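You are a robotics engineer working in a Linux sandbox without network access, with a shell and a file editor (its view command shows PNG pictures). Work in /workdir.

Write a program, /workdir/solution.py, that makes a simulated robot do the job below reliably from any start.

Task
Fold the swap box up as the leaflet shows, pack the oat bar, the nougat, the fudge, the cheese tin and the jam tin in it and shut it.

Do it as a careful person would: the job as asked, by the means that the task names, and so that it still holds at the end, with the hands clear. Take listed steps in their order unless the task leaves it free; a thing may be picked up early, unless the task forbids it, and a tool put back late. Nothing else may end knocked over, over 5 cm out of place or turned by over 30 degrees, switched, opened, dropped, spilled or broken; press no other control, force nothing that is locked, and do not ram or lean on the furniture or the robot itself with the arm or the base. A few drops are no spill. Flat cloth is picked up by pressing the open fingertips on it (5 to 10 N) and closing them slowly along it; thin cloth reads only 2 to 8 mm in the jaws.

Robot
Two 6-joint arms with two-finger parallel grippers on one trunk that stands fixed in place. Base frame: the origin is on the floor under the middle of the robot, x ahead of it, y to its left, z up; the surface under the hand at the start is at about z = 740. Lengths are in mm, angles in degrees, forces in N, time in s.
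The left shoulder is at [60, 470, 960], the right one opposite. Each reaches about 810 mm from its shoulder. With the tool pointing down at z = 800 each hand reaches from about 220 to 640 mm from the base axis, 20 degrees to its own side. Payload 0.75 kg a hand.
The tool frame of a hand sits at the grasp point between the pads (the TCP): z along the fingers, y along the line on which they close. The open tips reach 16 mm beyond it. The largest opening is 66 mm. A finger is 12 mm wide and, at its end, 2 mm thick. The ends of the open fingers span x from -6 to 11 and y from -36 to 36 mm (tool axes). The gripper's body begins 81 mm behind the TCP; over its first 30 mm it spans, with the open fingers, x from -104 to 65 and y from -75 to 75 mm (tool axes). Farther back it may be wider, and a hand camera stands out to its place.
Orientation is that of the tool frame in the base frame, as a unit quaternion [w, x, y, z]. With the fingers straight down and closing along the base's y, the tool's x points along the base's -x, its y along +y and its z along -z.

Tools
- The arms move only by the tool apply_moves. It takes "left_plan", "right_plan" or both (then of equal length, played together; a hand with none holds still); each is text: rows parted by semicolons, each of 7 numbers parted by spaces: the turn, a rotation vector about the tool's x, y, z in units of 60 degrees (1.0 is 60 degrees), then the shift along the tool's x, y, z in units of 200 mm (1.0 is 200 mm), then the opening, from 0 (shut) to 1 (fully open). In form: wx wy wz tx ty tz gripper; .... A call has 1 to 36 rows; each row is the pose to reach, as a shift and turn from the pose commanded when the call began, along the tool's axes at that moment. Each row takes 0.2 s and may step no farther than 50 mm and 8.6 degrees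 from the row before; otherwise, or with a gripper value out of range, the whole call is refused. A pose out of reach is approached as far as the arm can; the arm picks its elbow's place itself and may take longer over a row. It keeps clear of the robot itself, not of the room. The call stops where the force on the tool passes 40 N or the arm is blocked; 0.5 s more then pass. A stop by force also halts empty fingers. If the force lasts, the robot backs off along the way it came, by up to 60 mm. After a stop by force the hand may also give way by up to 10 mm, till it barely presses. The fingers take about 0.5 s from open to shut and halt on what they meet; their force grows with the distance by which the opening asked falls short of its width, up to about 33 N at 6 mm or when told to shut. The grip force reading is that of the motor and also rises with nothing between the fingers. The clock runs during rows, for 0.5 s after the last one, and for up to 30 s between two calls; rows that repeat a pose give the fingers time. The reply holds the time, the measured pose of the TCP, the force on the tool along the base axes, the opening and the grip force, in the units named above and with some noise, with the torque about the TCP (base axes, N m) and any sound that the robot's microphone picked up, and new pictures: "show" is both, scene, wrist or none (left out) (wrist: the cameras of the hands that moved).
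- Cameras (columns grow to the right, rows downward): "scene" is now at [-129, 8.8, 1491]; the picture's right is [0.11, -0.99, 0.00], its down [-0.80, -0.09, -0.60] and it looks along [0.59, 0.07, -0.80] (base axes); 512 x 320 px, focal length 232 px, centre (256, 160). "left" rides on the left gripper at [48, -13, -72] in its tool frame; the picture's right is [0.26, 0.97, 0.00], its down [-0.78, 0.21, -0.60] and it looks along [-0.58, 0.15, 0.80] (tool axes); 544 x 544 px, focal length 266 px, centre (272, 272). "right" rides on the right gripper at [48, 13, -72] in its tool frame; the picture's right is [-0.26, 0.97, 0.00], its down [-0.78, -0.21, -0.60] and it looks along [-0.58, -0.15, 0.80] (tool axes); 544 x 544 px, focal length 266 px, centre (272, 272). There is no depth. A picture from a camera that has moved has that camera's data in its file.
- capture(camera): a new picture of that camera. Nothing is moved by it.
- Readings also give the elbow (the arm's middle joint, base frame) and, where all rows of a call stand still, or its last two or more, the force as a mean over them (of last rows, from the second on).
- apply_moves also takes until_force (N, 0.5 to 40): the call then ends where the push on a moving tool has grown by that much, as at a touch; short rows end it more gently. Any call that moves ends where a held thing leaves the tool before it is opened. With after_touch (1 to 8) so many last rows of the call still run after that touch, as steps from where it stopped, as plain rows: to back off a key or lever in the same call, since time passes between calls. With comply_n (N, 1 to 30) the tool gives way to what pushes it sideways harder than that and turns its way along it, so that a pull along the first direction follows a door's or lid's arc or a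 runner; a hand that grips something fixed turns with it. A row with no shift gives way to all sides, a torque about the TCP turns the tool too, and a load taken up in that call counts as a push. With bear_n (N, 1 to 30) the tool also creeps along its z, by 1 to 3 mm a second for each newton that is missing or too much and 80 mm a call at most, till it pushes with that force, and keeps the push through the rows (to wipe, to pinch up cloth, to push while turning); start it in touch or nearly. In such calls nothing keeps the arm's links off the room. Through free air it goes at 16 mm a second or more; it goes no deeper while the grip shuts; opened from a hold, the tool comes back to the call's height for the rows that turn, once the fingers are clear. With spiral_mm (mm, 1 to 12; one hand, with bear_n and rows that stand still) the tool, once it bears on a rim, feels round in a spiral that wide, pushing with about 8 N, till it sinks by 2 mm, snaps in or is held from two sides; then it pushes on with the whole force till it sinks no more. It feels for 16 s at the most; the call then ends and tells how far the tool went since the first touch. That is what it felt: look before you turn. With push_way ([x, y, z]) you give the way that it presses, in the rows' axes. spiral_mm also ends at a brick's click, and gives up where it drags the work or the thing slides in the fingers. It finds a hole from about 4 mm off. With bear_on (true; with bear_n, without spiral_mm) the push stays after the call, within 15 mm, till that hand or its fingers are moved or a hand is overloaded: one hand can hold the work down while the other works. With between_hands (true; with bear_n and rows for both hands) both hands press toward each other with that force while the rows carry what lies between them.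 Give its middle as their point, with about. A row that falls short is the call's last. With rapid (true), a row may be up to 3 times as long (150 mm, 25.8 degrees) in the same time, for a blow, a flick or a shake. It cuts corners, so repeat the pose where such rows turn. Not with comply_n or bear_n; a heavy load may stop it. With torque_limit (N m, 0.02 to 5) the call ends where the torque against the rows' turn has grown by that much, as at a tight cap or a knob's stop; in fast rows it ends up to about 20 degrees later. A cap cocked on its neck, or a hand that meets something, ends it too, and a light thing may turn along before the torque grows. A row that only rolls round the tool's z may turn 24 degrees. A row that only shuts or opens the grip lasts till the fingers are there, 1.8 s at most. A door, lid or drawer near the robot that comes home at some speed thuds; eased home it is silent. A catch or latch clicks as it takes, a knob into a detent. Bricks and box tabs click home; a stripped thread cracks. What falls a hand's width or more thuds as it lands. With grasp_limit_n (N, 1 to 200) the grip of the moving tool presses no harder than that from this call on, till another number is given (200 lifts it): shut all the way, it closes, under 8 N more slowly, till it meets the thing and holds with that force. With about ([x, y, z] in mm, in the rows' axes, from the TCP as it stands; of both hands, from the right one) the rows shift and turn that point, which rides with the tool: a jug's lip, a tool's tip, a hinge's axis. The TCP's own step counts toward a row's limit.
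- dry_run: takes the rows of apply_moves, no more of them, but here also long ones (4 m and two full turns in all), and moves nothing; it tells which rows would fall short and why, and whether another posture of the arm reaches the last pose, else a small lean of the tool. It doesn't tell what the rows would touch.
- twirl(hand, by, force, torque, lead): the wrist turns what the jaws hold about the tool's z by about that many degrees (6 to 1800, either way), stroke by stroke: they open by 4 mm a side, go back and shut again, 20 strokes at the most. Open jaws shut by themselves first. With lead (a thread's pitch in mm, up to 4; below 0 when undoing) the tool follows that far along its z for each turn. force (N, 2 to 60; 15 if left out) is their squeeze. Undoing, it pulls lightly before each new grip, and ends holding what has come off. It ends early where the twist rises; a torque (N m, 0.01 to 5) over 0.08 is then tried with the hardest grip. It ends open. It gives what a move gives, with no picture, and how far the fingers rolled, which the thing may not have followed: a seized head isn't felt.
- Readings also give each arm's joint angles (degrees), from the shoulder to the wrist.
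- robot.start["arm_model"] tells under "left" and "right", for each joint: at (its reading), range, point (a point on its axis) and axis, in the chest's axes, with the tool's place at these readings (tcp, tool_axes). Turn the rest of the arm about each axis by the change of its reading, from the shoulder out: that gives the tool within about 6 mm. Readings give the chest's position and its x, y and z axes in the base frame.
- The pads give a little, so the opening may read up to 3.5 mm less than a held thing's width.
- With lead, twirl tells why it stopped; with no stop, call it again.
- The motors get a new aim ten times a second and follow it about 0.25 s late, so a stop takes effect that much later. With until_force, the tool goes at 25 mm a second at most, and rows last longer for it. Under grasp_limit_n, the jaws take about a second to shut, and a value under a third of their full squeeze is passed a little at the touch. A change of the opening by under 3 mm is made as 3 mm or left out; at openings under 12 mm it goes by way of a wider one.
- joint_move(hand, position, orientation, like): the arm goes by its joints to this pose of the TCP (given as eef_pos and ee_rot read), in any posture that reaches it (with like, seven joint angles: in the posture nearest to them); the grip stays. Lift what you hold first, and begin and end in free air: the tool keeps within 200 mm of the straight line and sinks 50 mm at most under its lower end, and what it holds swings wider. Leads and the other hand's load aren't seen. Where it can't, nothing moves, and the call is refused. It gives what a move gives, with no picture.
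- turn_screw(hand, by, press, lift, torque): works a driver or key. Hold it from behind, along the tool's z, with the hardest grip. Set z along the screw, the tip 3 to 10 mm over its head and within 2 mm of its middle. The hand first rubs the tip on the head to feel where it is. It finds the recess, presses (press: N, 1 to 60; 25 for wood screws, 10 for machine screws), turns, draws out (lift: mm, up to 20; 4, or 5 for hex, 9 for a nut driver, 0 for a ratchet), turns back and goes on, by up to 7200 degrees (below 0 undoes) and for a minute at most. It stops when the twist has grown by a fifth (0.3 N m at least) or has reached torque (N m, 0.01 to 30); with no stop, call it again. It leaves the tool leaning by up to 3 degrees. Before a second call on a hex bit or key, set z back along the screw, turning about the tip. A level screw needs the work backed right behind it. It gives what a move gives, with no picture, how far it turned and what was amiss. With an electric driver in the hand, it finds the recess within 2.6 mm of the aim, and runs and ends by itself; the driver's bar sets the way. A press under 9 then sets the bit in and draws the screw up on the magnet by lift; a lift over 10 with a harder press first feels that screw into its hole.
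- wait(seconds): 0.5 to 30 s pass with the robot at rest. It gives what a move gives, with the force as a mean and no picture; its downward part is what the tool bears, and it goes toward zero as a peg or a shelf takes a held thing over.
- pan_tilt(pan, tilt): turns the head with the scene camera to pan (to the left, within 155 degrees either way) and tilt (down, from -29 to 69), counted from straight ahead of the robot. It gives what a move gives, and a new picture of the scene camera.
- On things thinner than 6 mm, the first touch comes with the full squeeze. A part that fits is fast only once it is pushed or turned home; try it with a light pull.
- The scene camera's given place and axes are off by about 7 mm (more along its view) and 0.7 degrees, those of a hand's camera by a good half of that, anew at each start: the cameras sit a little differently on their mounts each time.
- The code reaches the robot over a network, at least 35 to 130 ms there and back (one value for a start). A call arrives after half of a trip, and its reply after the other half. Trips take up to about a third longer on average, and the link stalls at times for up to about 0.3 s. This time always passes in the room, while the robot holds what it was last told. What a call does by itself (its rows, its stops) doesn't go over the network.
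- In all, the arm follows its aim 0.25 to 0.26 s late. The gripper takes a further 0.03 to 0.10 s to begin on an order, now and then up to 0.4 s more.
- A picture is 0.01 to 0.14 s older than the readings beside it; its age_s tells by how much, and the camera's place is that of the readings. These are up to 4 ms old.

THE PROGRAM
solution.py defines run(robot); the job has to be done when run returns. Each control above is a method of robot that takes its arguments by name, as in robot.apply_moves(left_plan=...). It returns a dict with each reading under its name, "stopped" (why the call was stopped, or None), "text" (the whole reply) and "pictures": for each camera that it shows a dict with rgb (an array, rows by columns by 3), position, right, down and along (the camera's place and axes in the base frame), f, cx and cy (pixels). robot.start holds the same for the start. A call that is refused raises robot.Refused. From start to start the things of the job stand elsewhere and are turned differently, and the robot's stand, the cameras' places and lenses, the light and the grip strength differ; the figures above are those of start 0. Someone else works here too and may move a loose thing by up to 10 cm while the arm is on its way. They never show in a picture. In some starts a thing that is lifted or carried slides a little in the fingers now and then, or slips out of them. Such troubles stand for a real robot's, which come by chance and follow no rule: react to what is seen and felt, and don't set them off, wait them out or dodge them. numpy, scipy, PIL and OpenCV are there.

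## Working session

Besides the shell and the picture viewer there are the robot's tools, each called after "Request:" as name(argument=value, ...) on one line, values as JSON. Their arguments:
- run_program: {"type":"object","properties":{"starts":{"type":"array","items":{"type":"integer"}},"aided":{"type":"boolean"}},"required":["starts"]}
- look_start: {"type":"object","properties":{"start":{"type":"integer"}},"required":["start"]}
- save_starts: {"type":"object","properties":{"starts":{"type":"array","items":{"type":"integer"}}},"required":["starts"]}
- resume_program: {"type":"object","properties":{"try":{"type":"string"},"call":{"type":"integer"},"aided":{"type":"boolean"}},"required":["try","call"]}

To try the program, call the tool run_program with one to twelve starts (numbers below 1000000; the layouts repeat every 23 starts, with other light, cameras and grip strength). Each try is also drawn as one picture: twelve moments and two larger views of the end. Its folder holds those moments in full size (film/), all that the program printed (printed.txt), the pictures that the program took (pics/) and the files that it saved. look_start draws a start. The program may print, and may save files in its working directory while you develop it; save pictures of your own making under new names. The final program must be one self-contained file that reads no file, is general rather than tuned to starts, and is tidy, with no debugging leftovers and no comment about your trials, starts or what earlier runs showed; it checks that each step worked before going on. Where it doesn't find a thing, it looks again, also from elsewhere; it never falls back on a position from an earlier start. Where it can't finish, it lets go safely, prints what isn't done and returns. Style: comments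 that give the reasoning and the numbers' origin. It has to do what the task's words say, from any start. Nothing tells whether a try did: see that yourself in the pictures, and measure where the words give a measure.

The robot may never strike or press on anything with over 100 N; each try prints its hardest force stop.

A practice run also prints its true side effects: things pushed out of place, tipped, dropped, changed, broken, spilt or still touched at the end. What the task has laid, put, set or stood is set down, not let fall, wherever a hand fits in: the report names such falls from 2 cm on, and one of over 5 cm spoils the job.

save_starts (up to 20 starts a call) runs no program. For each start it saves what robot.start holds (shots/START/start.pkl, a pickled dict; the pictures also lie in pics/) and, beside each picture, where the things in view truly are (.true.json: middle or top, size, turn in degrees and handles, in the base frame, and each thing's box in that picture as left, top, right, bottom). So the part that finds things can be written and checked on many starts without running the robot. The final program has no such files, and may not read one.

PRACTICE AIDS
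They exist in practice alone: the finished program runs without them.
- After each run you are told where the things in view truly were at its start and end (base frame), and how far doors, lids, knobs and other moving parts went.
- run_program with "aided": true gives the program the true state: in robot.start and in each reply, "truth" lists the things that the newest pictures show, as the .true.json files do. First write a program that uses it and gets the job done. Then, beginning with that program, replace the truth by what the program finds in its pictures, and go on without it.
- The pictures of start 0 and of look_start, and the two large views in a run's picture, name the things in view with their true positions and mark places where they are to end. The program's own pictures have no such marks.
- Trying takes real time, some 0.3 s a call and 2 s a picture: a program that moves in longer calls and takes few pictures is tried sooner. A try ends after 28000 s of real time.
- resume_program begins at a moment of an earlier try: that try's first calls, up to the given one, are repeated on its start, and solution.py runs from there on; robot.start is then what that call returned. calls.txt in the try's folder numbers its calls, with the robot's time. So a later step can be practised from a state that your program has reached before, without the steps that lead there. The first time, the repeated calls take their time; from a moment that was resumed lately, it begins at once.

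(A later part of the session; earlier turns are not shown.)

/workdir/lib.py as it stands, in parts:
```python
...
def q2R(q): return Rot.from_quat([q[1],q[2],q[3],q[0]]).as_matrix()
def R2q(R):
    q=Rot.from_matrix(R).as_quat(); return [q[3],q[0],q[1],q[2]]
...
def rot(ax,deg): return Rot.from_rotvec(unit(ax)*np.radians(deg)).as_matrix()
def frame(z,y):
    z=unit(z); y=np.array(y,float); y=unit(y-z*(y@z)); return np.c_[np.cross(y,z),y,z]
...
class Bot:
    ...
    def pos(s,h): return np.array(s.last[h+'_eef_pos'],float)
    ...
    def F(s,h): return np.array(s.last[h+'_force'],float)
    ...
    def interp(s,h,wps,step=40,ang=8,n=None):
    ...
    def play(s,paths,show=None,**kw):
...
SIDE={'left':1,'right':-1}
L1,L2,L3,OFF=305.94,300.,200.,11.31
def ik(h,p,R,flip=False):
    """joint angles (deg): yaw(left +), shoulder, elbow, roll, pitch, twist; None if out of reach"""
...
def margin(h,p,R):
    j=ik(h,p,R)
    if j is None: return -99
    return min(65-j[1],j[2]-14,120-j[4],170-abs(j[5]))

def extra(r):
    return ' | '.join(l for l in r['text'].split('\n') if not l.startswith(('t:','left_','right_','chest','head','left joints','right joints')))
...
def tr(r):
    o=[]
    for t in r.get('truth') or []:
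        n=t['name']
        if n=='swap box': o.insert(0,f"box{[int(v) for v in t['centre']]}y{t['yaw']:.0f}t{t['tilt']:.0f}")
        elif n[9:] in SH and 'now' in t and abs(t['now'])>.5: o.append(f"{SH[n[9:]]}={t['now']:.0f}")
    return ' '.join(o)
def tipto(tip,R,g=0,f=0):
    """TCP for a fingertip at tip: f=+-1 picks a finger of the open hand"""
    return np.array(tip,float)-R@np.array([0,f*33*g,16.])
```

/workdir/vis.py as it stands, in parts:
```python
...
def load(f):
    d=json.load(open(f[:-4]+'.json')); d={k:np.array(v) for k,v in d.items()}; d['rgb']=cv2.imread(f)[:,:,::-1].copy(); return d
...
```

```bash
cd /workdir; python3 - <<'E'
from lib import *
np.set_printoptions(precision=2)
img=np.full((1000,1560,3),255,np.uint8)
for si,s in enumerate([0,1,2]):
  L=pickle.load(open(f'runs/006_start{s}/log.pkl','rb'))
  for hi,h in enumerate(SIDE):
    n=70 if h=='left' else 33
    qc=np.array([ik(h,l[h][0],l[h][1]) for l in L[:n]]); qm=np.array([ik(h,l[h][2],l[h][3]) for l in L[:n]])
    e=(qm-qc)[1:]; d=np.diff(qm,axis=0)
    o=[]
    for j in range(6):
        u=d[:,j]>.3; w=d[:,j]<-.3
        o.append(f"{e[u,j].mean():5.2f}±{e[u,j].std():.2f}/{e[w,j].mean():5.2f}±{e[w,j].std():.2f}")
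        if h=='left':
            for a,b in zip(d[:,j],e[:,j]): cv2.circle(img,(int(j*260+130+np.clip(a,-5,5)*24),int(si*330+165-b*75)),2,(0,0,200),-1)
            cv2.line(img,(j*260,si*330+165),(j*260+250,si*330+165),(0,0,0)); cv2.line(img,(j*260+130,si*330+15),(j*260+130,si*330+315),(0,0,0))
    print(s,h,' | '.join(o))
cv2.imwrite('/tmp/a.png',cv2.resize(img,None,fx=.7,fy=.7,interpolation=cv2.INTER_AREA))
E
```

```text
0 left -1.06±0.74/-0.62±0.81 | -2.08±1.62/-1.00±1.71 |  2.00±2.18/ 2.57±2.21 | -1.76±0.99/-1.11±0.99 | -0.21±0.51/ 0.17±0.30 |  0.05±1.04/ 0.85±0.87
0 right -0.28±0.13/ 0.12±0.05 | -0.20±0.24/ 1.22±0.12 | -0.59±0.19/ 0.22±0.43 | -0.63±0.21/-0.26±0.32 | -0.14±0.31/ 0.40±0.23 | -0.00±0.32/ 0.43±0.34
1 left -1.08±0.79/-0.54±0.83 | -1.90±1.52/-1.05±1.73 |  1.93±2.10/ 2.41±2.05 | -1.73±1.03/-1.01±0.97 | -0.37±0.46/ 0.16±0.37 |  0.20±1.14/ 0.83±0.85
1 right -0.27±0.13/ 0.10±0.10 | -0.14±0.22/ 1.15±0.14 | -0.48±0.15/ 0.35±0.37 | -0.92±0.29/-0.55±0.27 |  0.13±0.26/ 0.45±0.24 |  0.08±0.31/ 0.49±0.42
2 left -1.11±0.81/-0.59±0.78 | -2.01±1.57/-0.86±1.63 |  1.90±2.07/ 2.32±2.14 | -1.67±0.99/-0.94±0.92 | -0.24±0.43/ 0.22±0.42 |  0.00±1.10/ 0.71±0.82
2 right -0.17±0.11/ 0.05±0.10 | -0.39±0.45/ 1.02±0.30 | -0.50±0.21/ 0.40±0.63 | -0.38±0.28/ 0.10±0.35 | -0.14±0.41/ 0.28±0.24 |  0.07±0.37/ 0.45±0.29
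```

View /tmp/a.png

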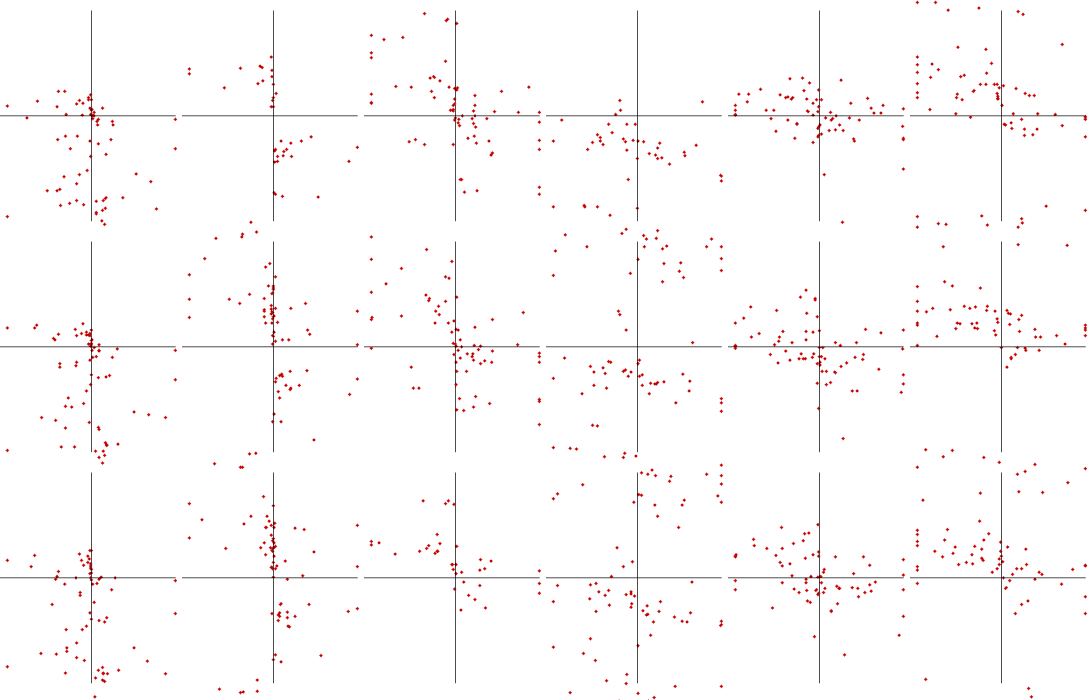

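```bash
cd /workdir; cat > solution.py <<'E'
import sys,os; sys.path.insert(0,'/workdir')
from lib import *
def run(robot):
    b=Bot(robot); rng=np.random.default_rng(1); log=[]
    def ok(h,p,R): return margin(h,p,R)>10 and abs(ik(h,p,R)[5])<130 and ik(h,p,R)[4]>20 and p[2]>830 and p[1]*SIDE[h]>100
    for k in range(120):
        paths={}
        for h in SIDE:
            sg=SIDE[h]
            if k%12==0:
                while 1:
                    p=np.array([rng.uniform(300,480),sg*rng.uniform(110,220),rng.uniform(850,900)])
                    R=frame([rng.uniform(-.2,.6),-sg*rng.uniform(-.2,.8),-1],[rng.uniform(-.7,.7),1,0])
                    if ok(h,p,R): break
                b.last=robot.joint_move(hand=h,position=list(p),orientation=R2q(R)); b.cmd[h]=[p,R]
                if k==0: print(b.last['text'])
            else:
                while 1:
                    p=b.cmd[h][0]+rng.normal(0,1,3)*rng.choice([4,16]); R=Rot.from_rotvec(rng.normal(0,.03,3)).as_matrix()@b.cmd[h][1]
                    if ok(h,p,R): break
                paths[h]=b.interp(h,[(p,R,0)],20,5)
        if paths: b.play(paths)
        if extra(b.last): print(k,extra(b.last))
        log.append({h:(b.cmd[h][0],b.cmd[h][1],b.pos(h),b.R(h),b.F(h),b.last[h+'_joint angles'],b.last[h+'_moment']) for h in SIDE})
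    pickle.dump(log,open('log.pkl','wb'))
E
```

```text
(no output)
```

Request:
run_program(starts=[0,4])

```text
start 0: the program ran to its end; ended at 132 s after 130 calls; force stops 0; side effects: none; picture: runs/007_start0/film.png
truly, at the start (base frame, mm): swap box middle [438.0, 59.0, 741.0], turned 7.0 degrees; oat bar middle [308.0, -228.0, 749.0], turned -107.0 degrees; swap box inside top [438.0, 61.0, 743.0], turned 7.0 degrees; nougat middle [391.0, -214.0, 749.0], turned -106.0 degrees; fudge middle [455.0, -247.0, 748.0], turned -93.0 degrees; cheese tin middle [252.0, -349.0, 749.0], turned -81.0 degrees; jam tin middle [475.0, -328.0, 749.0], turned -88.0 degrees; swap box left side middle [313.0, 44.0, 741.0], turned to 0.0 degrees (shut 90.0, open 0.0); swap box left front ear middle [327.0, -73.0, 741.0], turned to -0.0 degrees (shut 90.0, open 0.0); swap box front wall middle [452.0, -56.0, 741.0], turned to -0.0 degrees (shut 90.0, open 0.0); swap box wall top middle [455.0, -84.0, 741.0], turned to -0.0 degrees (shut 90.0, open 0.0); swap box left back ear middle [299.0, 159.0, 741.0], turned to 0.0 degrees (shut 90.0, open 0.0); swap box inner wall middle [459.0, -111.0, 741.0], turned to 0.0 degrees (shut 90.0, open 0.0); swap box back wall middle [424.0, 175.0, 741.0], turned to -0.0 degrees (shut 90.0, open 0.0); swap box right side middle [563.0, 74.0, 741.0], turned to 0.0 degrees (shut 90.0, open 0.0); swap box right front ear middle [577.0, -42.0, 741.0], turned to -0.0 degrees (shut 90.0, open 0.0)
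truly, at the end (base frame, mm): swap box middle [438.0, 59.0, 741.0], turned 7.0 degrees; oat bar middle [308.0, -228.0, 749.0], turned -107.0 degrees; swap box inside top [438.0, 61.0, 743.0], turned 7.0 degrees; nougat middle [391.0, -214.0, 749.0], turned -106.0 degrees; fudge middle [455.0, -247.0, 748.0], turned -93.0 degrees; cheese tin middle [252.0, -349.0, 749.0], turned -81.0 degrees; jam tin middle [475.0, -328.0, 749.0], turned -88.0 degrees; swap box right lid wing middle [526.0, 302.0, 741.0], turned to 0.0 degrees (shut 90.0, open 0.0); swap box right back ear middle [549.0, 189.0, 741.0], turned to 0.0 degrees (shut 90.0, open 0.0); swap box lid middle [411.0, 285.0, 741.0], turned to 0.0 degrees (shut 90.0, open 0.0); swap box back wall middle [424.0, 175.0, 741.0], turned to -0.0 degrees (shut 90.0, open 0.0); swap box right side middle [563.0, 74.0, 741.0], turned to 0.0 degrees (shut 90.0, open 0.0); swap box lid flap middle [398.0, 391.0, 741.0], turned to 0.0 degrees (shut 90.0, open 0.0); swap box inner wall middle [459.0, -111.0, 741.0], turned to 0.0 degrees (shut 90.0, open 0.0); swap box wall top middle [455.0, -84.0, 741.0], turned to -0.0 degrees (shut 90.0, open 0.0); swap box left lid wing middle [295.0, 274.0, 741.0], turned to 0.0 degrees (shut 90.0, open 0.0)
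truly, parts that move: swap box left side turns from 90 (shut) to 0 (open) degrees: 0 at the start, 0 to 0 on the way, 0 at the end; swap box left front ear turns from 90 (shut) to 0 (open) degrees: -0 at the start, -0 to -0 on the way, -0 at the end; swap box front wall turns from 90 (shut) to 0 (open) degrees: -0 at the start, -0 to -0 on the way, -0 at the end; swap box wall top turns from 90 (shut) to 0 (open) degrees: -0 at the start, -0 to -0 on the way, -0 at the end; swap box left back ear turns from 90 (shut) to 0 (open) degrees: 0 at the start, 0 to 0 on the way, 0 at the end; swap box inner wall turns from 90 (shut) to 0 (open) degrees: 0 at the start, 0 to 0 on the way, 0 at the end; swap box back wall turns from 90 (shut) to 0 (open) degrees: -0 at the start, -0 to -0 on the way, -0 at the end; swap box right side turns from 90 (shut) to 0 (open) degrees: 0 at the start, 0 to 0 on the way, 0 at the end
t: 2.4
left_eef_pos: [389.3, 215.9, 846.9]
left_ee_rot: [0.241, -0.032, 0.969, -0.047]
left_force: [5.7, -5.7, -3.9]
left_moment: [0.18, 0.02, 0.05]
left_grip_width: 65.9
left_grip_force: 0.0
left_joint angles: [45.4, 13.3, 0.0, 122.6, -39.6, 26.0, 82.4]
left_elbow: [149.1, 379.9, 1237.9]
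right_eef_pos: [401.9, -338.5, 1068.0]
right_ee_rot: [-0.006, -0.001, 1.0, -0.002]
right_force: [2.2, 0.9, 1.6]
right_moment: [-0.07, 0.03, -0.03]
right_grip_width: 65.9
right_grip_force: 0.0
right_joint angles: [21.0, 1.8, 0.0, 86.3, 0.1, 92.7, 20.8]
right_elbow: [124.9, -444.8, 1258.1]
chest position: [0.0, -0.0, 960.0]
chest axes: [[1.0, 0.0, 0.0], [0.0, 1.0, 0.0], [0.0, 0.0, 1.0]]
head pan, tilt: [6.5, 53.5]
t: 3.8
left_eef_pos: [389.2, 216.2, 847.0]
left_ee_rot: [0.24, -0.032, 0.969, -0.048]
left_force: [5.1, -5.7, -3.2]
left_moment: [0.2, 0.02, 0.08]
left_grip_width: 65.9
left_grip_force: 0.0
left_joint angles: [45.3, 13.2, 0.0, 122.7, -39.5, 25.9, 82.3]
left_elbow: [149.1, 379.9, 1237.9]
right_eef_pos: [445.4, -158.4, 872.1]
right_ee_rot: [-0.1, 0.051, 0.966, 0.235]
right_force: [-4.9, -2.9, 2.3]
right_moment: [-0.11, 0.14, 0.17]
right_grip_width: 65.9
right_grip_force: 0.1
right_joint angles: [27.6, 31.4, 0.0, 86.2, 33.4, 62.6, 17.8]
right_elbow: [244.0, -373.9, 1184.8]
chest position: [0.0, -0.0, 960.0]
chest axes: [[1.0, 0.0, 0.0], [0.0, 1.0, 0.0], [0.0, 0.0, 1.0]]
head pan, tilt: [6.5, 53.5]

start 4: the program ran to its end; ended at 136 s after 130 calls; force stops 0; side effects: none; picture: runs/007_start4/film.png
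truly, at the start (base frame, mm): swap box middle [432.0, 105.0, 741.0], turned 14.0 degrees; oat bar middle [253.0, -235.0, 749.0], turned -55.0 degrees; swap box inside top [432.0, 107.0, 743.0], turned 14.0 degrees; nougat middle [372.0, -191.0, 749.0], turned -74.0 degrees; fudge middle [449.0, -206.0, 748.0], turned -70.0 degrees; cheese tin middle [276.0, -332.0, 749.0], turned -109.0 degrees; jam tin middle [510.0, -330.0, 749.0], turned -74.0 degrees; swap box left side middle [310.0, 75.0, 741.0], turned to 0.0 degrees (shut 90.0, open 0.0); swap box left front ear middle [339.0, -39.0, 741.0], turned to -0.0 degrees (shut 90.0, open 0.0); swap box front wall middle [461.0, -7.0, 741.0], turned to -0.0 degrees (shut 90.0, open 0.0); swap box wall top middle [467.0, -34.0, 741.0], turned to -0.0 degrees (shut 90.0, open 0.0); swap box left back ear middle [282.0, 187.0, 741.0], turned to 0.0 degrees (shut 90.0, open 0.0); swap box inner wall middle [474.0, -61.0, 741.0], turned to 0.0 degrees (shut 90.0, open 0.0); swap box back wall middle [404.0, 218.0, 741.0], turned to -0.0 degrees (shut 90.0, open 0.0); swap box right side middle [554.0, 136.0, 741.0], turned to 0.0 degrees (shut 90.0, open 0.0); swap box right front ear middle [583.0, 22.0, 741.0], turned to -0.0 degrees (shut 90.0, open 0.0)
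truly, at the end (base frame, mm): swap box middle [432.0, 105.0, 741.0], turned 14.0 degrees; oat bar middle [253.0, -235.0, 749.0], turned -55.0 degrees; swap box inside top [432.0, 107.0, 743.0], turned 14.0 degrees; nougat middle [372.0, -191.0, 749.0], turned -74.0 degrees; fudge middle [449.0, -206.0, 748.0], turned -70.0 degrees; cheese tin middle [276.0, -332.0, 749.0], turned -109.0 degrees; jam tin middle [510.0, -330.0, 749.0], turned -74.0 degrees; swap box right back ear middle [526.0, 248.0, 741.0], turned to 0.0 degrees (shut 90.0, open 0.0); swap box back wall middle [404.0, 218.0, 741.0], turned to -0.0 degrees (shut 90.0, open 0.0); swap box right side middle [554.0, 136.0, 741.0], turned to 0.0 degrees (shut 90.0, open 0.0); swap box right lid wing middle [488.0, 357.0, 741.0], turned to 0.0 degrees (shut 90.0, open 0.0); swap box lid middle [377.0, 326.0, 741.0], turned to 0.0 degrees (shut 90.0, open 0.0); box leaflet middle [700.0, 162.0, 873.0], turned -86.0 degrees; swap box inner wall middle [474.0, -61.0, 741.0], turned to 0.0 degrees (shut 90.0, open 0.0); swap box right front ear middle [583.0, 22.0, 741.0], turned to -0.0 degrees (shut 90.0, open 0.0); swap box left back ear middle [282.0, 187.0, 741.0], turned to 0.0 degrees (shut 90.0, open 0.0)
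truly, parts that move: swap box left side turns from 90 (shut) to 0 (open) degrees: 0 at the start, 0 to 0 on the way, 0 at the end; swap box left front ear turns from 90 (shut) to 0 (open) degrees: -0 at the start, -0 to -0 on the way, -0 at the end; swap box front wall turns from 90 (shut) to 0 (open) degrees: -0 at the start, -0 to -0 on the way, -0 at the end; swap box wall top turns from 90 (shut) to 0 (open) degrees: -0 at the start, -0 to -0 on the way, -0 at the end; swap box left back ear turns from 90 (shut) to 0 (open) degrees: 0 at the start, 0 to 0 on the way, 0 at the end; swap box inner wall turns from 90 (shut) to 0 (open) degrees: 0 at the start, 0 to 0 on the way, 0 at the end; swap box back wall turns from 90 (shut) to 0 (open) degrees: -0 at the start, -0 to -0 on the way, -0 at the end; swap box right side turns from 90 (shut) to 0 (open) degrees: 0 at the start, 0 to 0 on the way, 0 at the end
t: 2.1
left_eef_pos: [389.0, 216.6, 846.5]
left_ee_rot: [0.239, -0.032, 0.969, -0.05]
left_force: [5.8, -5.6, -3.2]
left_moment: [0.13, 0.05, 0.09]
left_grip_width: 66.0
left_grip_force: 0.1
left_joint angles: [45.1, 13.2, 0.0, 122.8, -39.1, 25.6, 81.8]
left_elbow: [149.0, 380.1, 1239.0]
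right_eef_pos: [343.6, -306.6, 1066.8]
right_ee_rot: [-0.005, -0.001, 1.0, -0.003]
right_force: [1.4, 1.0, 0.7]
right_moment: [-0.17, 0.15, -0.03]
right_grip_width: 66.0
right_grip_force: 0.1
right_joint angles: [29.9, -5.6, 0.0, 95.2, 0.0, 91.2, 29.8]
right_elbow: [86.0, -455.2, 1264.1]
chest position: [0.0, 0.1, 960.1]
chest axes: [[1.0, 0.0, 0.0], [0.0, 1.0, 0.0], [0.0, 0.0, 1.0]]
head pan, tilt: [-27.1, 65.9]
t: 3.6
left_eef_pos: [390.0, 217.2, 847.1]
left_ee_rot: [0.241, -0.032, 0.969, -0.049]
left_force: [4.0, -3.7, -4.2]
left_moment: [0.0, 0.06, 0.02]
left_grip_width: 66.0
left_grip_force: 0.0
left_joint angles: [45.1, 13.1, 0.0, 122.9, -39.8, 25.6, 82.3]
left_elbow: [148.9, 381.0, 1238.8]
right_eef_pos: [442.3, -157.2, 869.6]
right_ee_rot: [-0.101, 0.051, 0.966, 0.234]
right_force: [-8.9, -3.9, 2.1]
right_moment: [-0.08, 0.14, 0.16]
right_grip_width: 66.0
right_grip_force: 0.0
right_joint angles: [27.9, 31.4, 0.0, 86.8, 33.6, 62.2, 17.8]
right_elbow: [243.1, -372.8, 1185.0]
chest position: [0.0, 0.1, 960.1]
chest axes: [[1.0, 0.0, 0.0], [0.0, 1.0, 0.0], [0.0, 0.0, 1.0]]
head pan, tilt: [-27.1, 65.9]
```

```bash
cd /workdir; cat >> lib.py <<'E'
def fk(h,q,jac=False):
    S=np.array([60,470*SIDE[h],960.]); B0=rot([0,0,1],q[0]); a=np.radians(q[1]+OFF)
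    E=S+B0@np.array([np.sin(a),0,np.cos(a)])*L1
    B=B0@rot([0,1,0],q[1]+q[2]-90); Wp=E+B[:,0]*L2
    B5=B@rot([1,0,0],q[3]); M=B5@rot([0,1,0],q[4])@rot([1,0,0],q[5])
    R=np.c_[-M[:,2],M[:,1],M[:,0]]; p=Wp+R[:,2]*L3
    if not jac: return p,R
    ax=[np.array([0,0,1.]),B0[:,1],B0[:,1],B[:,0],B5[:,1],R[:,2]]; pt=[S,S,E,Wp,Wp,Wp]
    return np.array([np.r_[np.cross(x,p-o)/1000,x] for x,o in zip(ax,pt)]).T
E
python3 - <<'E'
from lib import *
np.set_printoptions(precision=2)
img=np.full((1320,1560,3),255,np.uint8)
for si,s in enumerate([0,4]):
  L=pickle.load(open(f'runs/007_start{s}/log.pkl','rb'))
  for hi,h in enumerate(SIDE):
    qc=np.array([ik(h,l[h][0],l[h][1]) for l in L]); qm=np.array([ik(h,l[h][2],l[h][3]) for l in L])
    tau=np.array([fk(h,q,True).T@np.r_[l[h][4],l[h][6]] for q,l in zip(qm,L)])
    e=(qm-qc)[1:]; d=np.diff(qm,axis=0); tau=tau[1:]
    o=[];o2=[]
    for j in range(6):
        u=d[:,j]>.3; w=d[:,j]<-.3
        o.append(f"{e[u,j].mean():5.2f}±{e[u,j].std():.2f}/{e[w,j].mean():5.2f}±{e[w,j].std():.2f}")
        k=np.polyfit(tau[:,j],e[:,j],1); o2.append(f"{k[0]:5.2f} {k[1]:5.2f} r{np.std(e[:,j]-np.polyval(k,tau[:,j])):.2f}")
        r=si*2+hi
        for i,(a,b) in enumerate(zip(d[:,j],e[:,j])): cv2.circle(img,(int(j*260+130+np.clip(a,-5,5)*24),int(r*330+165-b*100)),3,(0,0,200) if (i+1)%12 else (255,0,0),-1)
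        cv2.line(img,(j*260,r*330+165),(j*260+250,r*330+165),(0,0,0)); cv2.line(img,(j*260+130,r*330+15),(j*260+130,r*330+315),(0,0,0))
    print(s,h,' | '.join(o));print('    ',' | '.join(o2))
cv2.imwrite('/tmp/a.png',cv2.resize(img,None,fx=.7,fy=.7,interpolation=cv2.INTER_AREA))
E
```

```text
0 left -0.09±0.13/ 0.12±0.15 |  0.23±0.15/ 1.66±0.27 | -0.03±0.21/ 0.88±0.22 | -0.11±0.30/ 0.28±0.32 | -0.19±0.18/ 0.27±0.22 | -0.27±0.38/ 0.22±0.30
     -0.01  0.02 r0.17 |  0.26  0.78 r0.61 |  0.19  0.44 r0.22 | -0.02  0.12 r0.36 | -0.10  0.02 r0.27 | -2.48 -0.06 r0.40
0 right -0.17±0.11/ 0.14±0.13 |  0.25±0.20/ 1.73±0.31 | -0.10±0.26/ 0.92±0.30 | -0.30±0.29/ 0.21±0.26 | -0.26±0.24/ 0.29±0.22 | -0.23±0.25/ 0.28±0.31
      0.07 -0.02 r0.20 |  0.29  0.95 r0.67 |  0.20  0.39 r0.29 |  0.13 -0.02 r0.36 | -0.08 -0.01 r0.33 | -2.04 -0.02 r0.36
4 left -0.07±0.12/ 0.08±0.13 |  0.27±0.37/ 1.71±0.20 |  0.04±0.20/ 0.84±0.25 | -0.18±0.29/ 0.16±0.25 | -0.29±0.22/ 0.25±0.22 | -0.16±0.33/ 0.20±0.27
     -0.00  0.00 r0.14 |  0.42  0.71 r0.60 |  0.19  0.44 r0.22 |  0.45  0.00 r0.30 | -0.11 -0.05 r0.32 | -2.43  0.01 r0.33
4 right -0.18±0.11/ 0.12±0.15 |  0.23±0.10/ 1.58±0.25 | -0.06±0.16/ 1.02±0.20 | -0.33±0.31/ 0.26±0.27 | -0.23±0.21/ 0.27±0.22 | -0.24±0.32/ 0.28±0.36
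      0.05 -0.02 r0.20 |  0.15  0.95 r0.63 |  0.21  0.48 r0.22 | -0.06 -0.01 r0.40 | -0.10 -0.01 r0.30 | -2.77 -0.01 r0.40
```

View /tmp/a.png

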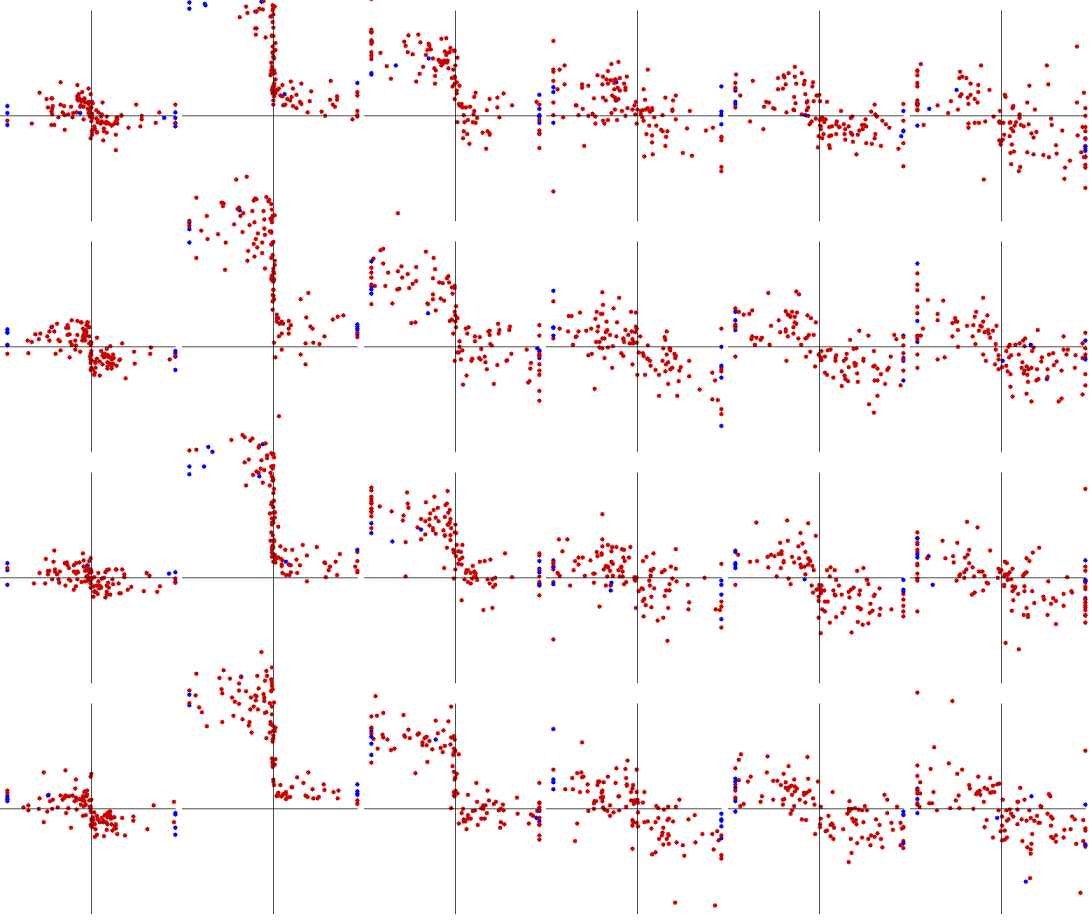

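```bash
cd /workdir
cat > ctl.py <<'E'
from lib import *
LAG_UP=np.array([-.13,.25,-.04,-.23,-.24,-.23]); LAG_DN=np.array([.12,1.68,.92,.23,.27,.25])
def near(h,p,R,q0):
    best=None
    for f in (False,True):
        q=ik(h,p,R,f)
        if q is None: raise RuntimeError(f'unreachable {h} {p}')
        q[[3,5]]+=360*np.round((q0[[3,5]]-q[[3,5]])/360)
        if best is None or np.abs(q-q0).sum()<np.abs(best-q0).sum(): best=q
    return best
class Arm:
    def __init__(s,bot,h):
        s.b=bot; s.h=h; s.want=(s.p,s.R); s.cmd=(s.p,s.R); s.g=min(1,bot.last[h+'_grip_width']/66); s.dir=np.zeros(6); s.bias=np.zeros(6)
    p=property(lambda s:np.array(s.b.last[s.h+'_eef_pos'],float))
    R=property(lambda s:q2R(s.b.last[s.h+'_ee_rot']))
    F=property(lambda s:np.array(s.b.last[s.h+'_force'],float))
    w=property(lambda s:s.b.last[s.h+'_grip_width'])
    tip=property(lambda s:s.p+s.R[:,2]*16)
    @property
    def q(s):
        j=s.b.last[s.h+'_joint angles']; k=-SIDE[s.h]
        return near(s.h,s.p,s.R,np.array([k*j[0],j[1],j[3],k*j[4],j[5],k*j[6]]))
    def path(s,wps,step=30,ang=6):
        p0,R0=s.want; g0=s.g; out=[]
        for p,R,g in wps:
            p=p0 if p is None else np.array(p,float); R=R0 if R is None else R; g=g0 if g is None else g
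            rv=Rot.from_matrix(R0.T@R).as_rotvec()
            k=max(1,int(np.ceil(max(np.linalg.norm(p-p0)/step,np.degrees(np.linalg.norm(rv))/ang))))
            out+=[(p0+(p-p0)*i/k,R0@Rot.from_rotvec(rv*i/k).as_matrix(),g) for i in range(1,k+1)]
            p0,R0,g0=p,R,g
        return out
    def comp(s,path):
        q0=near(s.h,*s.want,s.q); out=[]; pc,Rc=s.cmd
        for p,R,g in path:
            q=near(s.h,p,R,q0); s.dir=np.clip(s.dir+(q-q0)/.15,-1,1); q0=q
            qc=q-(LAG_UP+LAG_DN)/2-(LAG_UP-LAG_DN)/2*s.dir+s.bias
            if qc[1]>65 or qc[2]<13 or abs(qc[5])>170 or abs(qc[3])>170 or qc[4]>121: print('LIMIT',s.h,qc)
            out.append((*fk(s.h,qc),g))
        s.want=path[-1][:2]; s.g=path[-1][2]
        return out
    def jump(s,p,R,flip=False):
        q=ik(s.h,p,R,flip); s.dir=np.sign(q-s.q); s.bias=np.zeros(6)
        pc,Rc=fk(s.h,q-(LAG_UP+LAG_DN)/2-(LAG_UP-LAG_DN)/2*s.dir); k=-SIDE[s.h]
        s.b.last=s.b.r.joint_move(hand=s.h,position=list(pc),orientation=R2q(Rc),like=[k*q[0],q[1],0,q[2],k*q[3],q[4],k*q[5]])
        s.want=(np.array(p,float),R); s.cmd=(pc,Rc)
        if extra(s.b.last): print('  !',extra(s.b.last))
    def go(s,p=None,R=None,g=None,step=30,ang=6,**kw): return s.b.play({s:s.path([(p,R,g)],step,ang)},**kw)
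    def via(s,wps,step=30,ang=6,**kw): return s.b.play({s:s.path(wps,step,ang)},**kw)
    def by(s,d,**kw): return s.go(s.want[0]+d,**kw)
    def rep(s,tag=''):
        print(f"{tag} {s.h[0]} #{s.b.n} tip{s.tip} e{s.p-s.want[0]} F{s.F} w{s.w} {tr(s.b.last)}")
class Bot2:
    def __init__(s,robot):
        s.n=0
        class Count:
            def __getattr__(_,k):
                f=getattr(robot,k)
                def g(**kw):
                    r=f(**kw); s.n+=k not in('capture','dry_run'); return r
                return g
        s.r=Count(); s.last=robot.start; s.L=Arm(s,'left'); s.Rt=Arm(s,'right')
        import glob,os
        s.resumed=False
        if robot.start['t']>0:
            st=pickle.load(open(open('/workdir/resume.txt').read().strip()+'/state.pkl','rb'))
            k=min(st,key=lambda k:abs(st[k]['t']-robot.start['t'])); s.n=k; s.resumed=True
            for a in (s.L,s.Rt): a.want,a.cmd,a.g,a.dir,a.bias=st[k][a.h]
            s.hist={i:v for i,v in st.items() if i<=k}; s.mem=st[k]['mem']
        else: s.hist={}; s.mem={}
    def save(s):
        import copy
        s.hist[s.n]=copy.deepcopy({'t':s.last['t'],'mem':s.mem,**{a.h:(a.want,a.cmd,a.g,a.dir,a.bias) for a in(s.L,s.Rt)}})
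        pickle.dump(s.hist,open('state.pkl','wb'))
    def play(s,paths,show=None,**kw):
        n=max(len(p) for p in paths.values())
        paths={a:a.comp(p+[p[-1]]*(n-len(p))) for a,p in paths.items()}
        for i in range(0,n,36):
            args={}
            for a,p in paths.items():
                p0,R0=a.cmd
                args[a.h+'_plan']=';'.join(' '.join('%.5f'%v for v in [*np.degrees(Rot.from_matrix(R0.T@R).as_rotvec())/60,*R0.T@(pp-p0)/200,g]) for pp,R,g in p[i:i+36])
                a.cmd=p[i:i+36][-1][:2]
            if show and i+36>=n: args['show']=show
            s.last=s.r.apply_moves(**args,**kw)
            if extra(s.last): print('  !',s.n,extra(s.last))
            if s.last['stopped']:
                for a in paths: a.cmd=a.want=(a.p,a.R)
                break
        s.save()
        return s.last
    def snap(s,*cams):
        for c in cams: r=s.r.capture(camera=c)
        if 'truth' in r: s.last['truth']=r['truth']
        return r
E
cat > solution.py <<'E'
import sys,os; sys.path.insert(0,'/workdir')
from ctl import *
def run(robot):
    b=Bot2(robot); L,Rr=b.L,b.Rt
    B=rot([0,0,1],7); O=np.array([438,59,740.])
    W=lambda u,v,z:O+B@np.array([u,v,z])
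    D=lambda u,v,z:B@np.array([u,v,z],float)
    RL=frame([0.1,-0.4,-1],[0,1,0])
    L.jump(tipto(W(0,60,100),RL),RL); L.go(tipto(W(0,60,20),RL),g=0); L.rep('above')
    L.go(tipto(W(0,60,-10),RL),step=10); L.rep('press')
    RR=frame(D(0.45,0.2,-1),D(-1,0,0))
    T=lambda u,v,z:tipto(W(u,v,z),RR)
    Rr.jump(T(-170,-30,120),RR); Rr.go(T(-170,-30,20),g=0); Rr.rep('above')
    Rr.go(T(-170,-30,-3),step=8); Rr.rep('down'); b.snap('right')
    for u in (-160,-150,-145,-140):
        Rr.go(T(u,-30,-1),step=5); Rr.rep('push')
    b.snap('right')
    for z in (3,6,10,15):
        Rr.go(T(-140,-30,z),step=5); Rr.rep('lift')
    b.snap('right','scene')
    L.rep('end')
E
```

```text
(no output)
```

Request:
run_program(starts=[0], aided=true)

```text
start 0: the program ran to its end; ended at 15 s after 18 calls; force stops 0; side effects: swap box is still touched; picture: runs/008_start0/film.png
truly, at the start (base frame, mm): swap box middle [438.0, 59.0, 741.0], turned 7.0 degrees; oat bar middle [308.0, -228.0, 749.0], turned -107.0 degrees; swap box inside top [438.0, 61.0, 743.0], turned 7.0 degrees; nougat middle [391.0, -214.0, 749.0], turned -106.0 degrees; fudge middle [455.0, -247.0, 748.0], turned -93.0 degrees; cheese tin middle [252.0, -349.0, 749.0], turned -81.0 degrees; jam tin middle [475.0, -328.0, 749.0], turned -88.0 degrees; swap box left side middle [313.0, 44.0, 741.0], turned to 0.0 degrees (shut 90.0, open 0.0); swap box left front ear middle [327.0, -73.0, 741.0], turned to -0.0 degrees (shut 90.0, open 0.0); swap box front wall middle [452.0, -56.0, 741.0], turned to -0.0 degrees (shut 90.0, open 0.0); swap box wall top middle [455.0, -84.0, 741.0], turned to -0.0 degrees (shut 90.0, open 0.0); swap box left back ear middle [299.0, 159.0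, 741.0], turned to 0.0 degrees (shut 90.0, open 0.0); swap box inner wall middle [459.0, -111.0, 741.0], turned to 0.0 degrees (shut 90.0, open 0.0); swap box back wall middle [424.0, 175.0, 741.0], turned to -0.0 degrees (shut 90.0, open 0.0); swap box right side middle [563.0, 74.0, 741.0], turned to 0.0 degrees (shut 90.0, open 0.0); swap box right front ear middle [577.0, -42.0, 741.0], turned to -0.0 degrees (shut 90.0, open 0.0)
truly, at the end (base frame, mm): swap box middle [447.0, 51.0, 741.0], turned 7.0 degrees; oat bar middle [308.0, -228.0, 749.0], turned -107.0 degrees; swap box inside top [447.0, 53.0, 743.0], turned 7.0 degrees; nougat middle [391.0, -214.0, 749.0], turned -106.0 degrees; fudge middle [455.0, -247.0, 748.0], turned -93.0 degrees; cheese tin middle [252.0, -349.0, 749.0], turned -81.0 degrees; swap box back wall middle [433.0, 167.0, 742.0], turned to 0.2 degrees (shut 90.0, open 0.0); swap box left side middle [322.0, 36.0, 742.0], turned to 0.2 degrees (shut 90.0, open 0.0); swap box left front ear middle [337.0, -81.0, 742.0], turned to 0.3 degrees (shut 90.0, open 0.0); swap box left back ear middle [308.0, 151.0, 742.0], turned to 0.1 degrees (shut 90.0, open 0.0); swap box right back ear middle [558.0, 182.0, 742.0], turned to 0.2 degrees (shut 90.0, open 0.0); swap box right side middle [572.0, 67.0, 742.0], turned to 0.1 degrees (shut 90.0, open 0.0); swap box lid middle [419.0, 277.0, 742.0], turned to -0.2 degrees (shut 90.0, open 0.0); swap box front wall middle [462.0, -64.0, 742.0], turned to 0.4 degrees (shut 90.0, open 0.0); swap box left lid wing middle [303.0, 266.0, 742.0], turned to 0.0 degrees (shut 90.0, open 0.0); swap box right lid wing middle [534.0, 294.0, 742.0], turned to 0.0 degrees (shut 90.0, open 0.0)
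truly, parts that move: swap box left side turns from 90 (shut) to 0 (open) degrees: 0 at the start, 0 to 0.2 on the way, 0.2 at the end; swap box left front ear turns from 90 (shut) to 0 (open) degrees: -0 at the start, -0 to 0.3 on the way, 0.3 at the end; swap box front wall turns from 90 (shut) to 0 (open) degrees: -0 at the start, -0 to 0.4 on the way, 0.4 at the end; swap box wall top turns from 90 (shut) to 0 (open) degrees: -0 at the start, -0 to -0 on the way, -0 at the end; swap box left back ear turns from 90 (shut) to 0 (open) degrees: 0 at the start, 0 to 0.1 on the way, 0.1 at the end; swap box inner wall turns from 90 (shut) to 0 (open) degrees: 0 at the start, 0 to 0 on the way, 0 at the end; swap box back wall turns from 90 (shut) to 0 (open) degrees: -0 at the start, -0 to 0.2 on the way, 0.2 at the end; swap box right side turns from 90 (shut) to 0 (open) degrees: 0 at the start, 0 to 0.1 on the way, 0.1 at the end
above l #2 tip[431.4 120.3 757.9] e[ 0.8  1.7 -2.1] F[-0.7  0.   3.2] w0.0 box[438, 59, 741]y7t0
press l #3 tip[438.8 113.9 744.3] e[ 7.8 -4.4 14.1] F[-10.8   9.6  23.1] w0.0 box[446, 53, 741]y7t0
  ! 5 right hand out of reach, approached as far as the arm can: row 3 (row 3: the arm would meet the robot's body; short by 3.0 mm and 0.0 degrees)
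above r #5 tip[271.    9.3 786.8] e[-1.9  0.8 26.8] F[0.6 1.5 4.2] w0.0 box[446, 52, 741]y7t0
  ! 6 right hand out of reach, approached as far as the arm can: row 1 (row 1: the arm would meet the robot's body; short by 6.0 mm and 0.0 degrees)
down r #6 tip[271.    9.3 786.5] e[-1.9  0.8 49.5] F[0.3 0.1 3.3] w0.0 box[446, 52, 741]y7t0
push r #7 tip[281.5   4.3 785.2] e[-1.3 -5.3 46.2] F[-2.7 -8.4  3.1] w0.0 box[447, 52, 741]y7t0
push r #8 tip[291.5   6.8 784.8] e[-1.2 -3.9 45.8] F[-2.9 -8.7  2.7] w0.0 box[447, 52, 741]y7t0
push r #9 tip[297.1   6.1 783.8] e[-0.6 -5.1 44.8] F[-2.8 -9.   2.6] w0.0 box[447, 52, 741]y7t0
push r #10 tip[302.6   7.3 784.2] e[-0.  -4.6 45.2] F[-3.3 -8.8  1.5] w0.0 box[447, 52, 741]y7t0
lift r #11 tip[303.2   9.1 787. ] e[ 0.6 -2.7 44.1] F[-0.8 -1.6 -4.7] w0.0 box[447, 52, 741]y7t0
lift r #12 tip[303.1   8.8 787.2] e[ 0.5 -3.  41.3] F[ 0.3  1.1 -5.6] w0.0 box[447, 51, 741]y7t0
lift r #13 tip[303.7  10.1 793.1] e[ 1.1 -1.8 43.1] F[ 2.4  7.7 -6.3] w0.0 box[447, 51, 741]y7t0
lift r #14 tip[303.6  10.2 798.3] e[ 1.  -1.8 43.3] F[ 3.1 10.2 -5.4] w0.0 box[447, 51, 741]y7t0
end l #14 tip[440.4 112.5 744.5] e[ 9.3 -5.8 14.3] F[-7.4  5.6 20.8] w0.0 box[447, 51, 741]y7t0
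```

```bash
cd /workdir; cat > solution.py <<'E'
import sys,os; sys.path.insert(0,'/workdir')
from ctl import *
def run(robot):
    b=Bot2(robot); L,Rr=b.L,b.Rt
    def probe(a,R,tip0,tip1,n=30):
        p0,R0=a.cmd; rows=[]
        pts=[np.array(tip0)+(np.array(tip1)-tip0)*i/n for i in range(n+1)]
        s=';'.join(' '.join('%.5f'%v for v in [*np.degrees(Rot.from_matrix(R0.T@R).as_rotvec())/60,*R0.T@(tipto(t,R)-p0)/200,1]) for t in pts)
        r=robot.dry_run(**{a.h+'_plan':s}); import re
        m=re.search(r'row[s]? (\d+)',r['text'])
        return (pts[int(m.group(1))-1] if m else None),r['text']
    L.jump([330,350,950],DOWN)
    Rr.jump([340,-60,900],DOWN)
    for name,R in [('rail y, cam near',DOWN),('rail x',frame([0,0,-1],[-1,0,0])),('rail x lean10',frame([.176,0,-1],[-1,0,0])),('rail x lean20',frame([.36,0,-1],[-1,0,0])),('rail x lean10 side30',frame([.2,.57,-1],[-1,0,0])),('rail y, cam far',frame([0,0,-1],[0,-1,0])),('rail y lean20',frame([.36,0,-1],[0,1,0]))]:
        a,t=probe(Rr,R,[340,-60,740],[160,-60,740]); c,t2=probe(Rr,R,[220,-60,840],[220,-60,720])
        print(name,a,c)
    print(t[-500:])
    Rr.jump([340,-300,950],DOWN)
    log=[]; rng=np.random.default_rng(0)
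    for tip,R in [([300,480,740],frame([0,0,-1],[0,1,0])),([250,250,740],frame([0,-.5,-1],[0,1,0]))]:
        L.jump(tipto(tip,R)+[0,0,100],R); L.go(tipto(tip,R)+[0,0,15],g=0); 
        for k in range(25):
            L.go(tipto(tip,R)+[0,0,-rng.uniform(3,12)]+np.r_[rng.normal(0,3,2),0]); log.append((L.cmd,L.p,L.R,L.F,b.last['left_moment']))
        L.by([0,0,100])
    pickle.dump(log,open('log.pkl','wb'))
E
```

```text
(no output)
```

Request:
run_program(starts=[0])

```text
start 0: the program ran to its end; ended at 61 s after 73 calls; force stops 41, the hardest at 68 N; side effects: none; picture: runs/009_start0/film.png
truly, at the start (base frame, mm): swap box middle [438.0, 59.0, 741.0], turned 7.0 degrees; oat bar middle [308.0, -228.0, 749.0], turned -107.0 degrees; swap box inside top [438.0, 61.0, 743.0], turned 7.0 degrees; nougat middle [391.0, -214.0, 749.0], turned -106.0 degrees; fudge middle [455.0, -247.0, 748.0], turned -93.0 degrees; cheese tin middle [252.0, -349.0, 749.0], turned -81.0 degrees; jam tin middle [475.0, -328.0, 749.0], turned -88.0 degrees; swap box left side middle [313.0, 44.0, 741.0], turned to 0.0 degrees (shut 90.0, open 0.0); swap box left front ear middle [327.0, -73.0, 741.0], turned to -0.0 degrees (shut 90.0, open 0.0); swap box front wall middle [452.0, -56.0, 741.0], turned to -0.0 degrees (shut 90.0, open 0.0); swap box wall top middle [455.0, -84.0, 741.0], turned to -0.0 degrees (shut 90.0, open 0.0); swap box left back ear middle [299.0, 159.0, 741.0], turned to 0.0 degrees (shut 90.0, open 0.0); swap box inner wall middle [459.0, -111.0, 741.0], turned to 0.0 degrees (shut 90.0, open 0.0); swap box back wall middle [424.0, 175.0, 741.0], turned to -0.0 degrees (shut 90.0, open 0.0); swap box right side middle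 [563.0, 74.0, 741.0], turned to 0.0 degrees (shut 90.0, open 0.0); swap box right front ear middle [577.0, -42.0, 741.0], turned to -0.0 degrees (shut 90.0, open 0.0)
truly, at the end (base frame, mm): swap box middle [438.0, 59.0, 741.0], turned 7.0 degrees; oat bar middle [308.0, -228.0, 749.0], turned -107.0 degrees; swap box inside top [438.0, 61.0, 743.0], turned 7.0 degrees; nougat middle [391.0, -214.0, 749.0], turned -106.0 degrees; fudge middle [455.0, -247.0, 748.0], turned -93.0 degrees; cheese tin middle [252.0, -349.0, 749.0], turned -81.0 degrees; jam tin middle [475.0, -328.0, 749.0], turned -88.0 degrees; swap box left lid wing middle [295.0, 274.0, 741.0], turned to 0.0 degrees (shut 90.0, open 0.0); swap box left back ear middle [299.0, 159.0, 741.0], turned to 0.0 degrees (shut 90.0, open 0.0); swap box lid middle [411.0, 285.0, 741.0], turned to 0.0 degrees (shut 90.0, open 0.0); swap box back wall middle [424.0, 175.0, 741.0], turned to -0.0 degrees (shut 90.0, open 0.0); swap box lid flap middle [398.0, 391.0, 741.0], turned to 0.0 degrees (shut 90.0, open 0.0); swap box left side middle [313.0, 44.0, 741.0], turned to 0.0 degrees (shut 90.0, open 0.0); swap box right lid wing middle [526.0, 302.0, 741.0], turned to 0.0 degrees (shut 90.0, open 0.0); swap box inner wall middle [459.0, -111.0, 741.0], turned to 0.0 degrees (shut 90.0, open 0.0); swap box left front ear middle [327.0, -73.0, 741.0], turned to -0.0 degrees (shut 90.0, open 0.0)
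truly, parts that move: swap box left side turns from 90 (shut) to 0 (open) degrees: 0 at the start, 0 to 0 on the way, 0 at the end; swap box left front ear turns from 90 (shut) to 0 (open) degrees: -0 at the start, -0 to -0 on the way, -0 at the end; swap box front wall turns from 90 (shut) to 0 (open) degrees: -0 at the start, -0 to -0 on the way, -0 at the end; swap box wall top turns from 90 (shut) to 0 (open) degrees: -0 at the start, -0 to -0 on the way, -0 at the end; swap box left back ear turns from 90 (shut) to 0 (open) degrees: 0 at the start, 0 to 0 on the way, 0 at the end; swap box inner wall turns from 90 (shut) to 0 (open) degrees: 0 at the start, 0 to 0 on the way, 0 at the end; swap box back wall turns from 90 (shut) to 0 (open) degrees: -0 at the start, -0 to -0 on the way, -0 at the end; swap box right side turns from 90 (shut) to 0 (open) degrees: 0 at the start, 0 to 0 on the way, 0 at the end
after the stop); the commanded pose is now the measured one
  ! 45 stops so far: 32, the hardest at 64 N | stopped in row 1 (left hand): the force on the tool passed its limit at 48 N (the readings are from after the stop); the commanded pose is now the measured one
  ! 46 stops so far: 33, the hardest at 64 N | stopped in row 1 (left hand): the force on the tool passed its limit at 56 N (the readings are from after the stop); the commanded pose is now the measured one
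  ! 47 stops so far: 34, the hardest at 64 N | stopped in row 1 (left hand): the force on the tool passed its limit at 48 N (the readings are from after the stop); the commanded pose is now the measured one
  ! 48 stops so far: 35, the hardest at 64 N | stopped in row 1 (left hand): the force on the tool passed its limit at 48 N (the readings are from after the stop); the commanded pose is now the measured one
  ! 49 stops so far: 36, the hardest at 64 N | stopped in row 1 (left hand): the force on the tool passed its limit at 48 N (the readings are from after the stop); the commanded pose is now the measured one
  ! 50 stops so far: 37, the hardest at 64 N | stopped in row 1 (left hand): the force on the tool passed its limit at 51 N (the readings are from after the stop); the commanded pose is now the measured one
  ! 51 stops so far: 38, the hardest at 68 N | stopped in row 1 (left hand): the force on the tool passed its limit at 68 N (the readings are from after the stop); the commanded pose is now the measured one
  ! 52 stops so far: 39, the hardest at 68 N | stopped in row 1 (left hand): the force on the tool passed its limit at 47 N (the readings are from after the stop); the commanded pose is now the measured one
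  ! 53 stops so far: 40, the hardest at 68 N | stopped in row 1 (left hand): the force on the tool passed its limit at 47 N (the readings are from after the stop); the commanded pose is now the measured one
  ! 54 stops so far: 41, the hardest at 68 N | stopped in row 1 (left hand): the force on the tool passed its limit at 47 N (the readings are from after the stop); the commanded pose is now the measured one
  ! 55 left hand out of reach, approached as far as the arm can: row 1 (row 1: the arm would meet the robot's body; short by 11.0 mm and 0.0 degrees) | stops so far: 41, the hardest at 68 N
  ! 56 stops so far: 41, the hardest at 68 N
  ! 57 stops so far: 41, the hardest at 68 N
  ! 58 stops so far: 41, the hardest at 68 N
  ! 59 stops so far: 41, the hardest at 68 N
```

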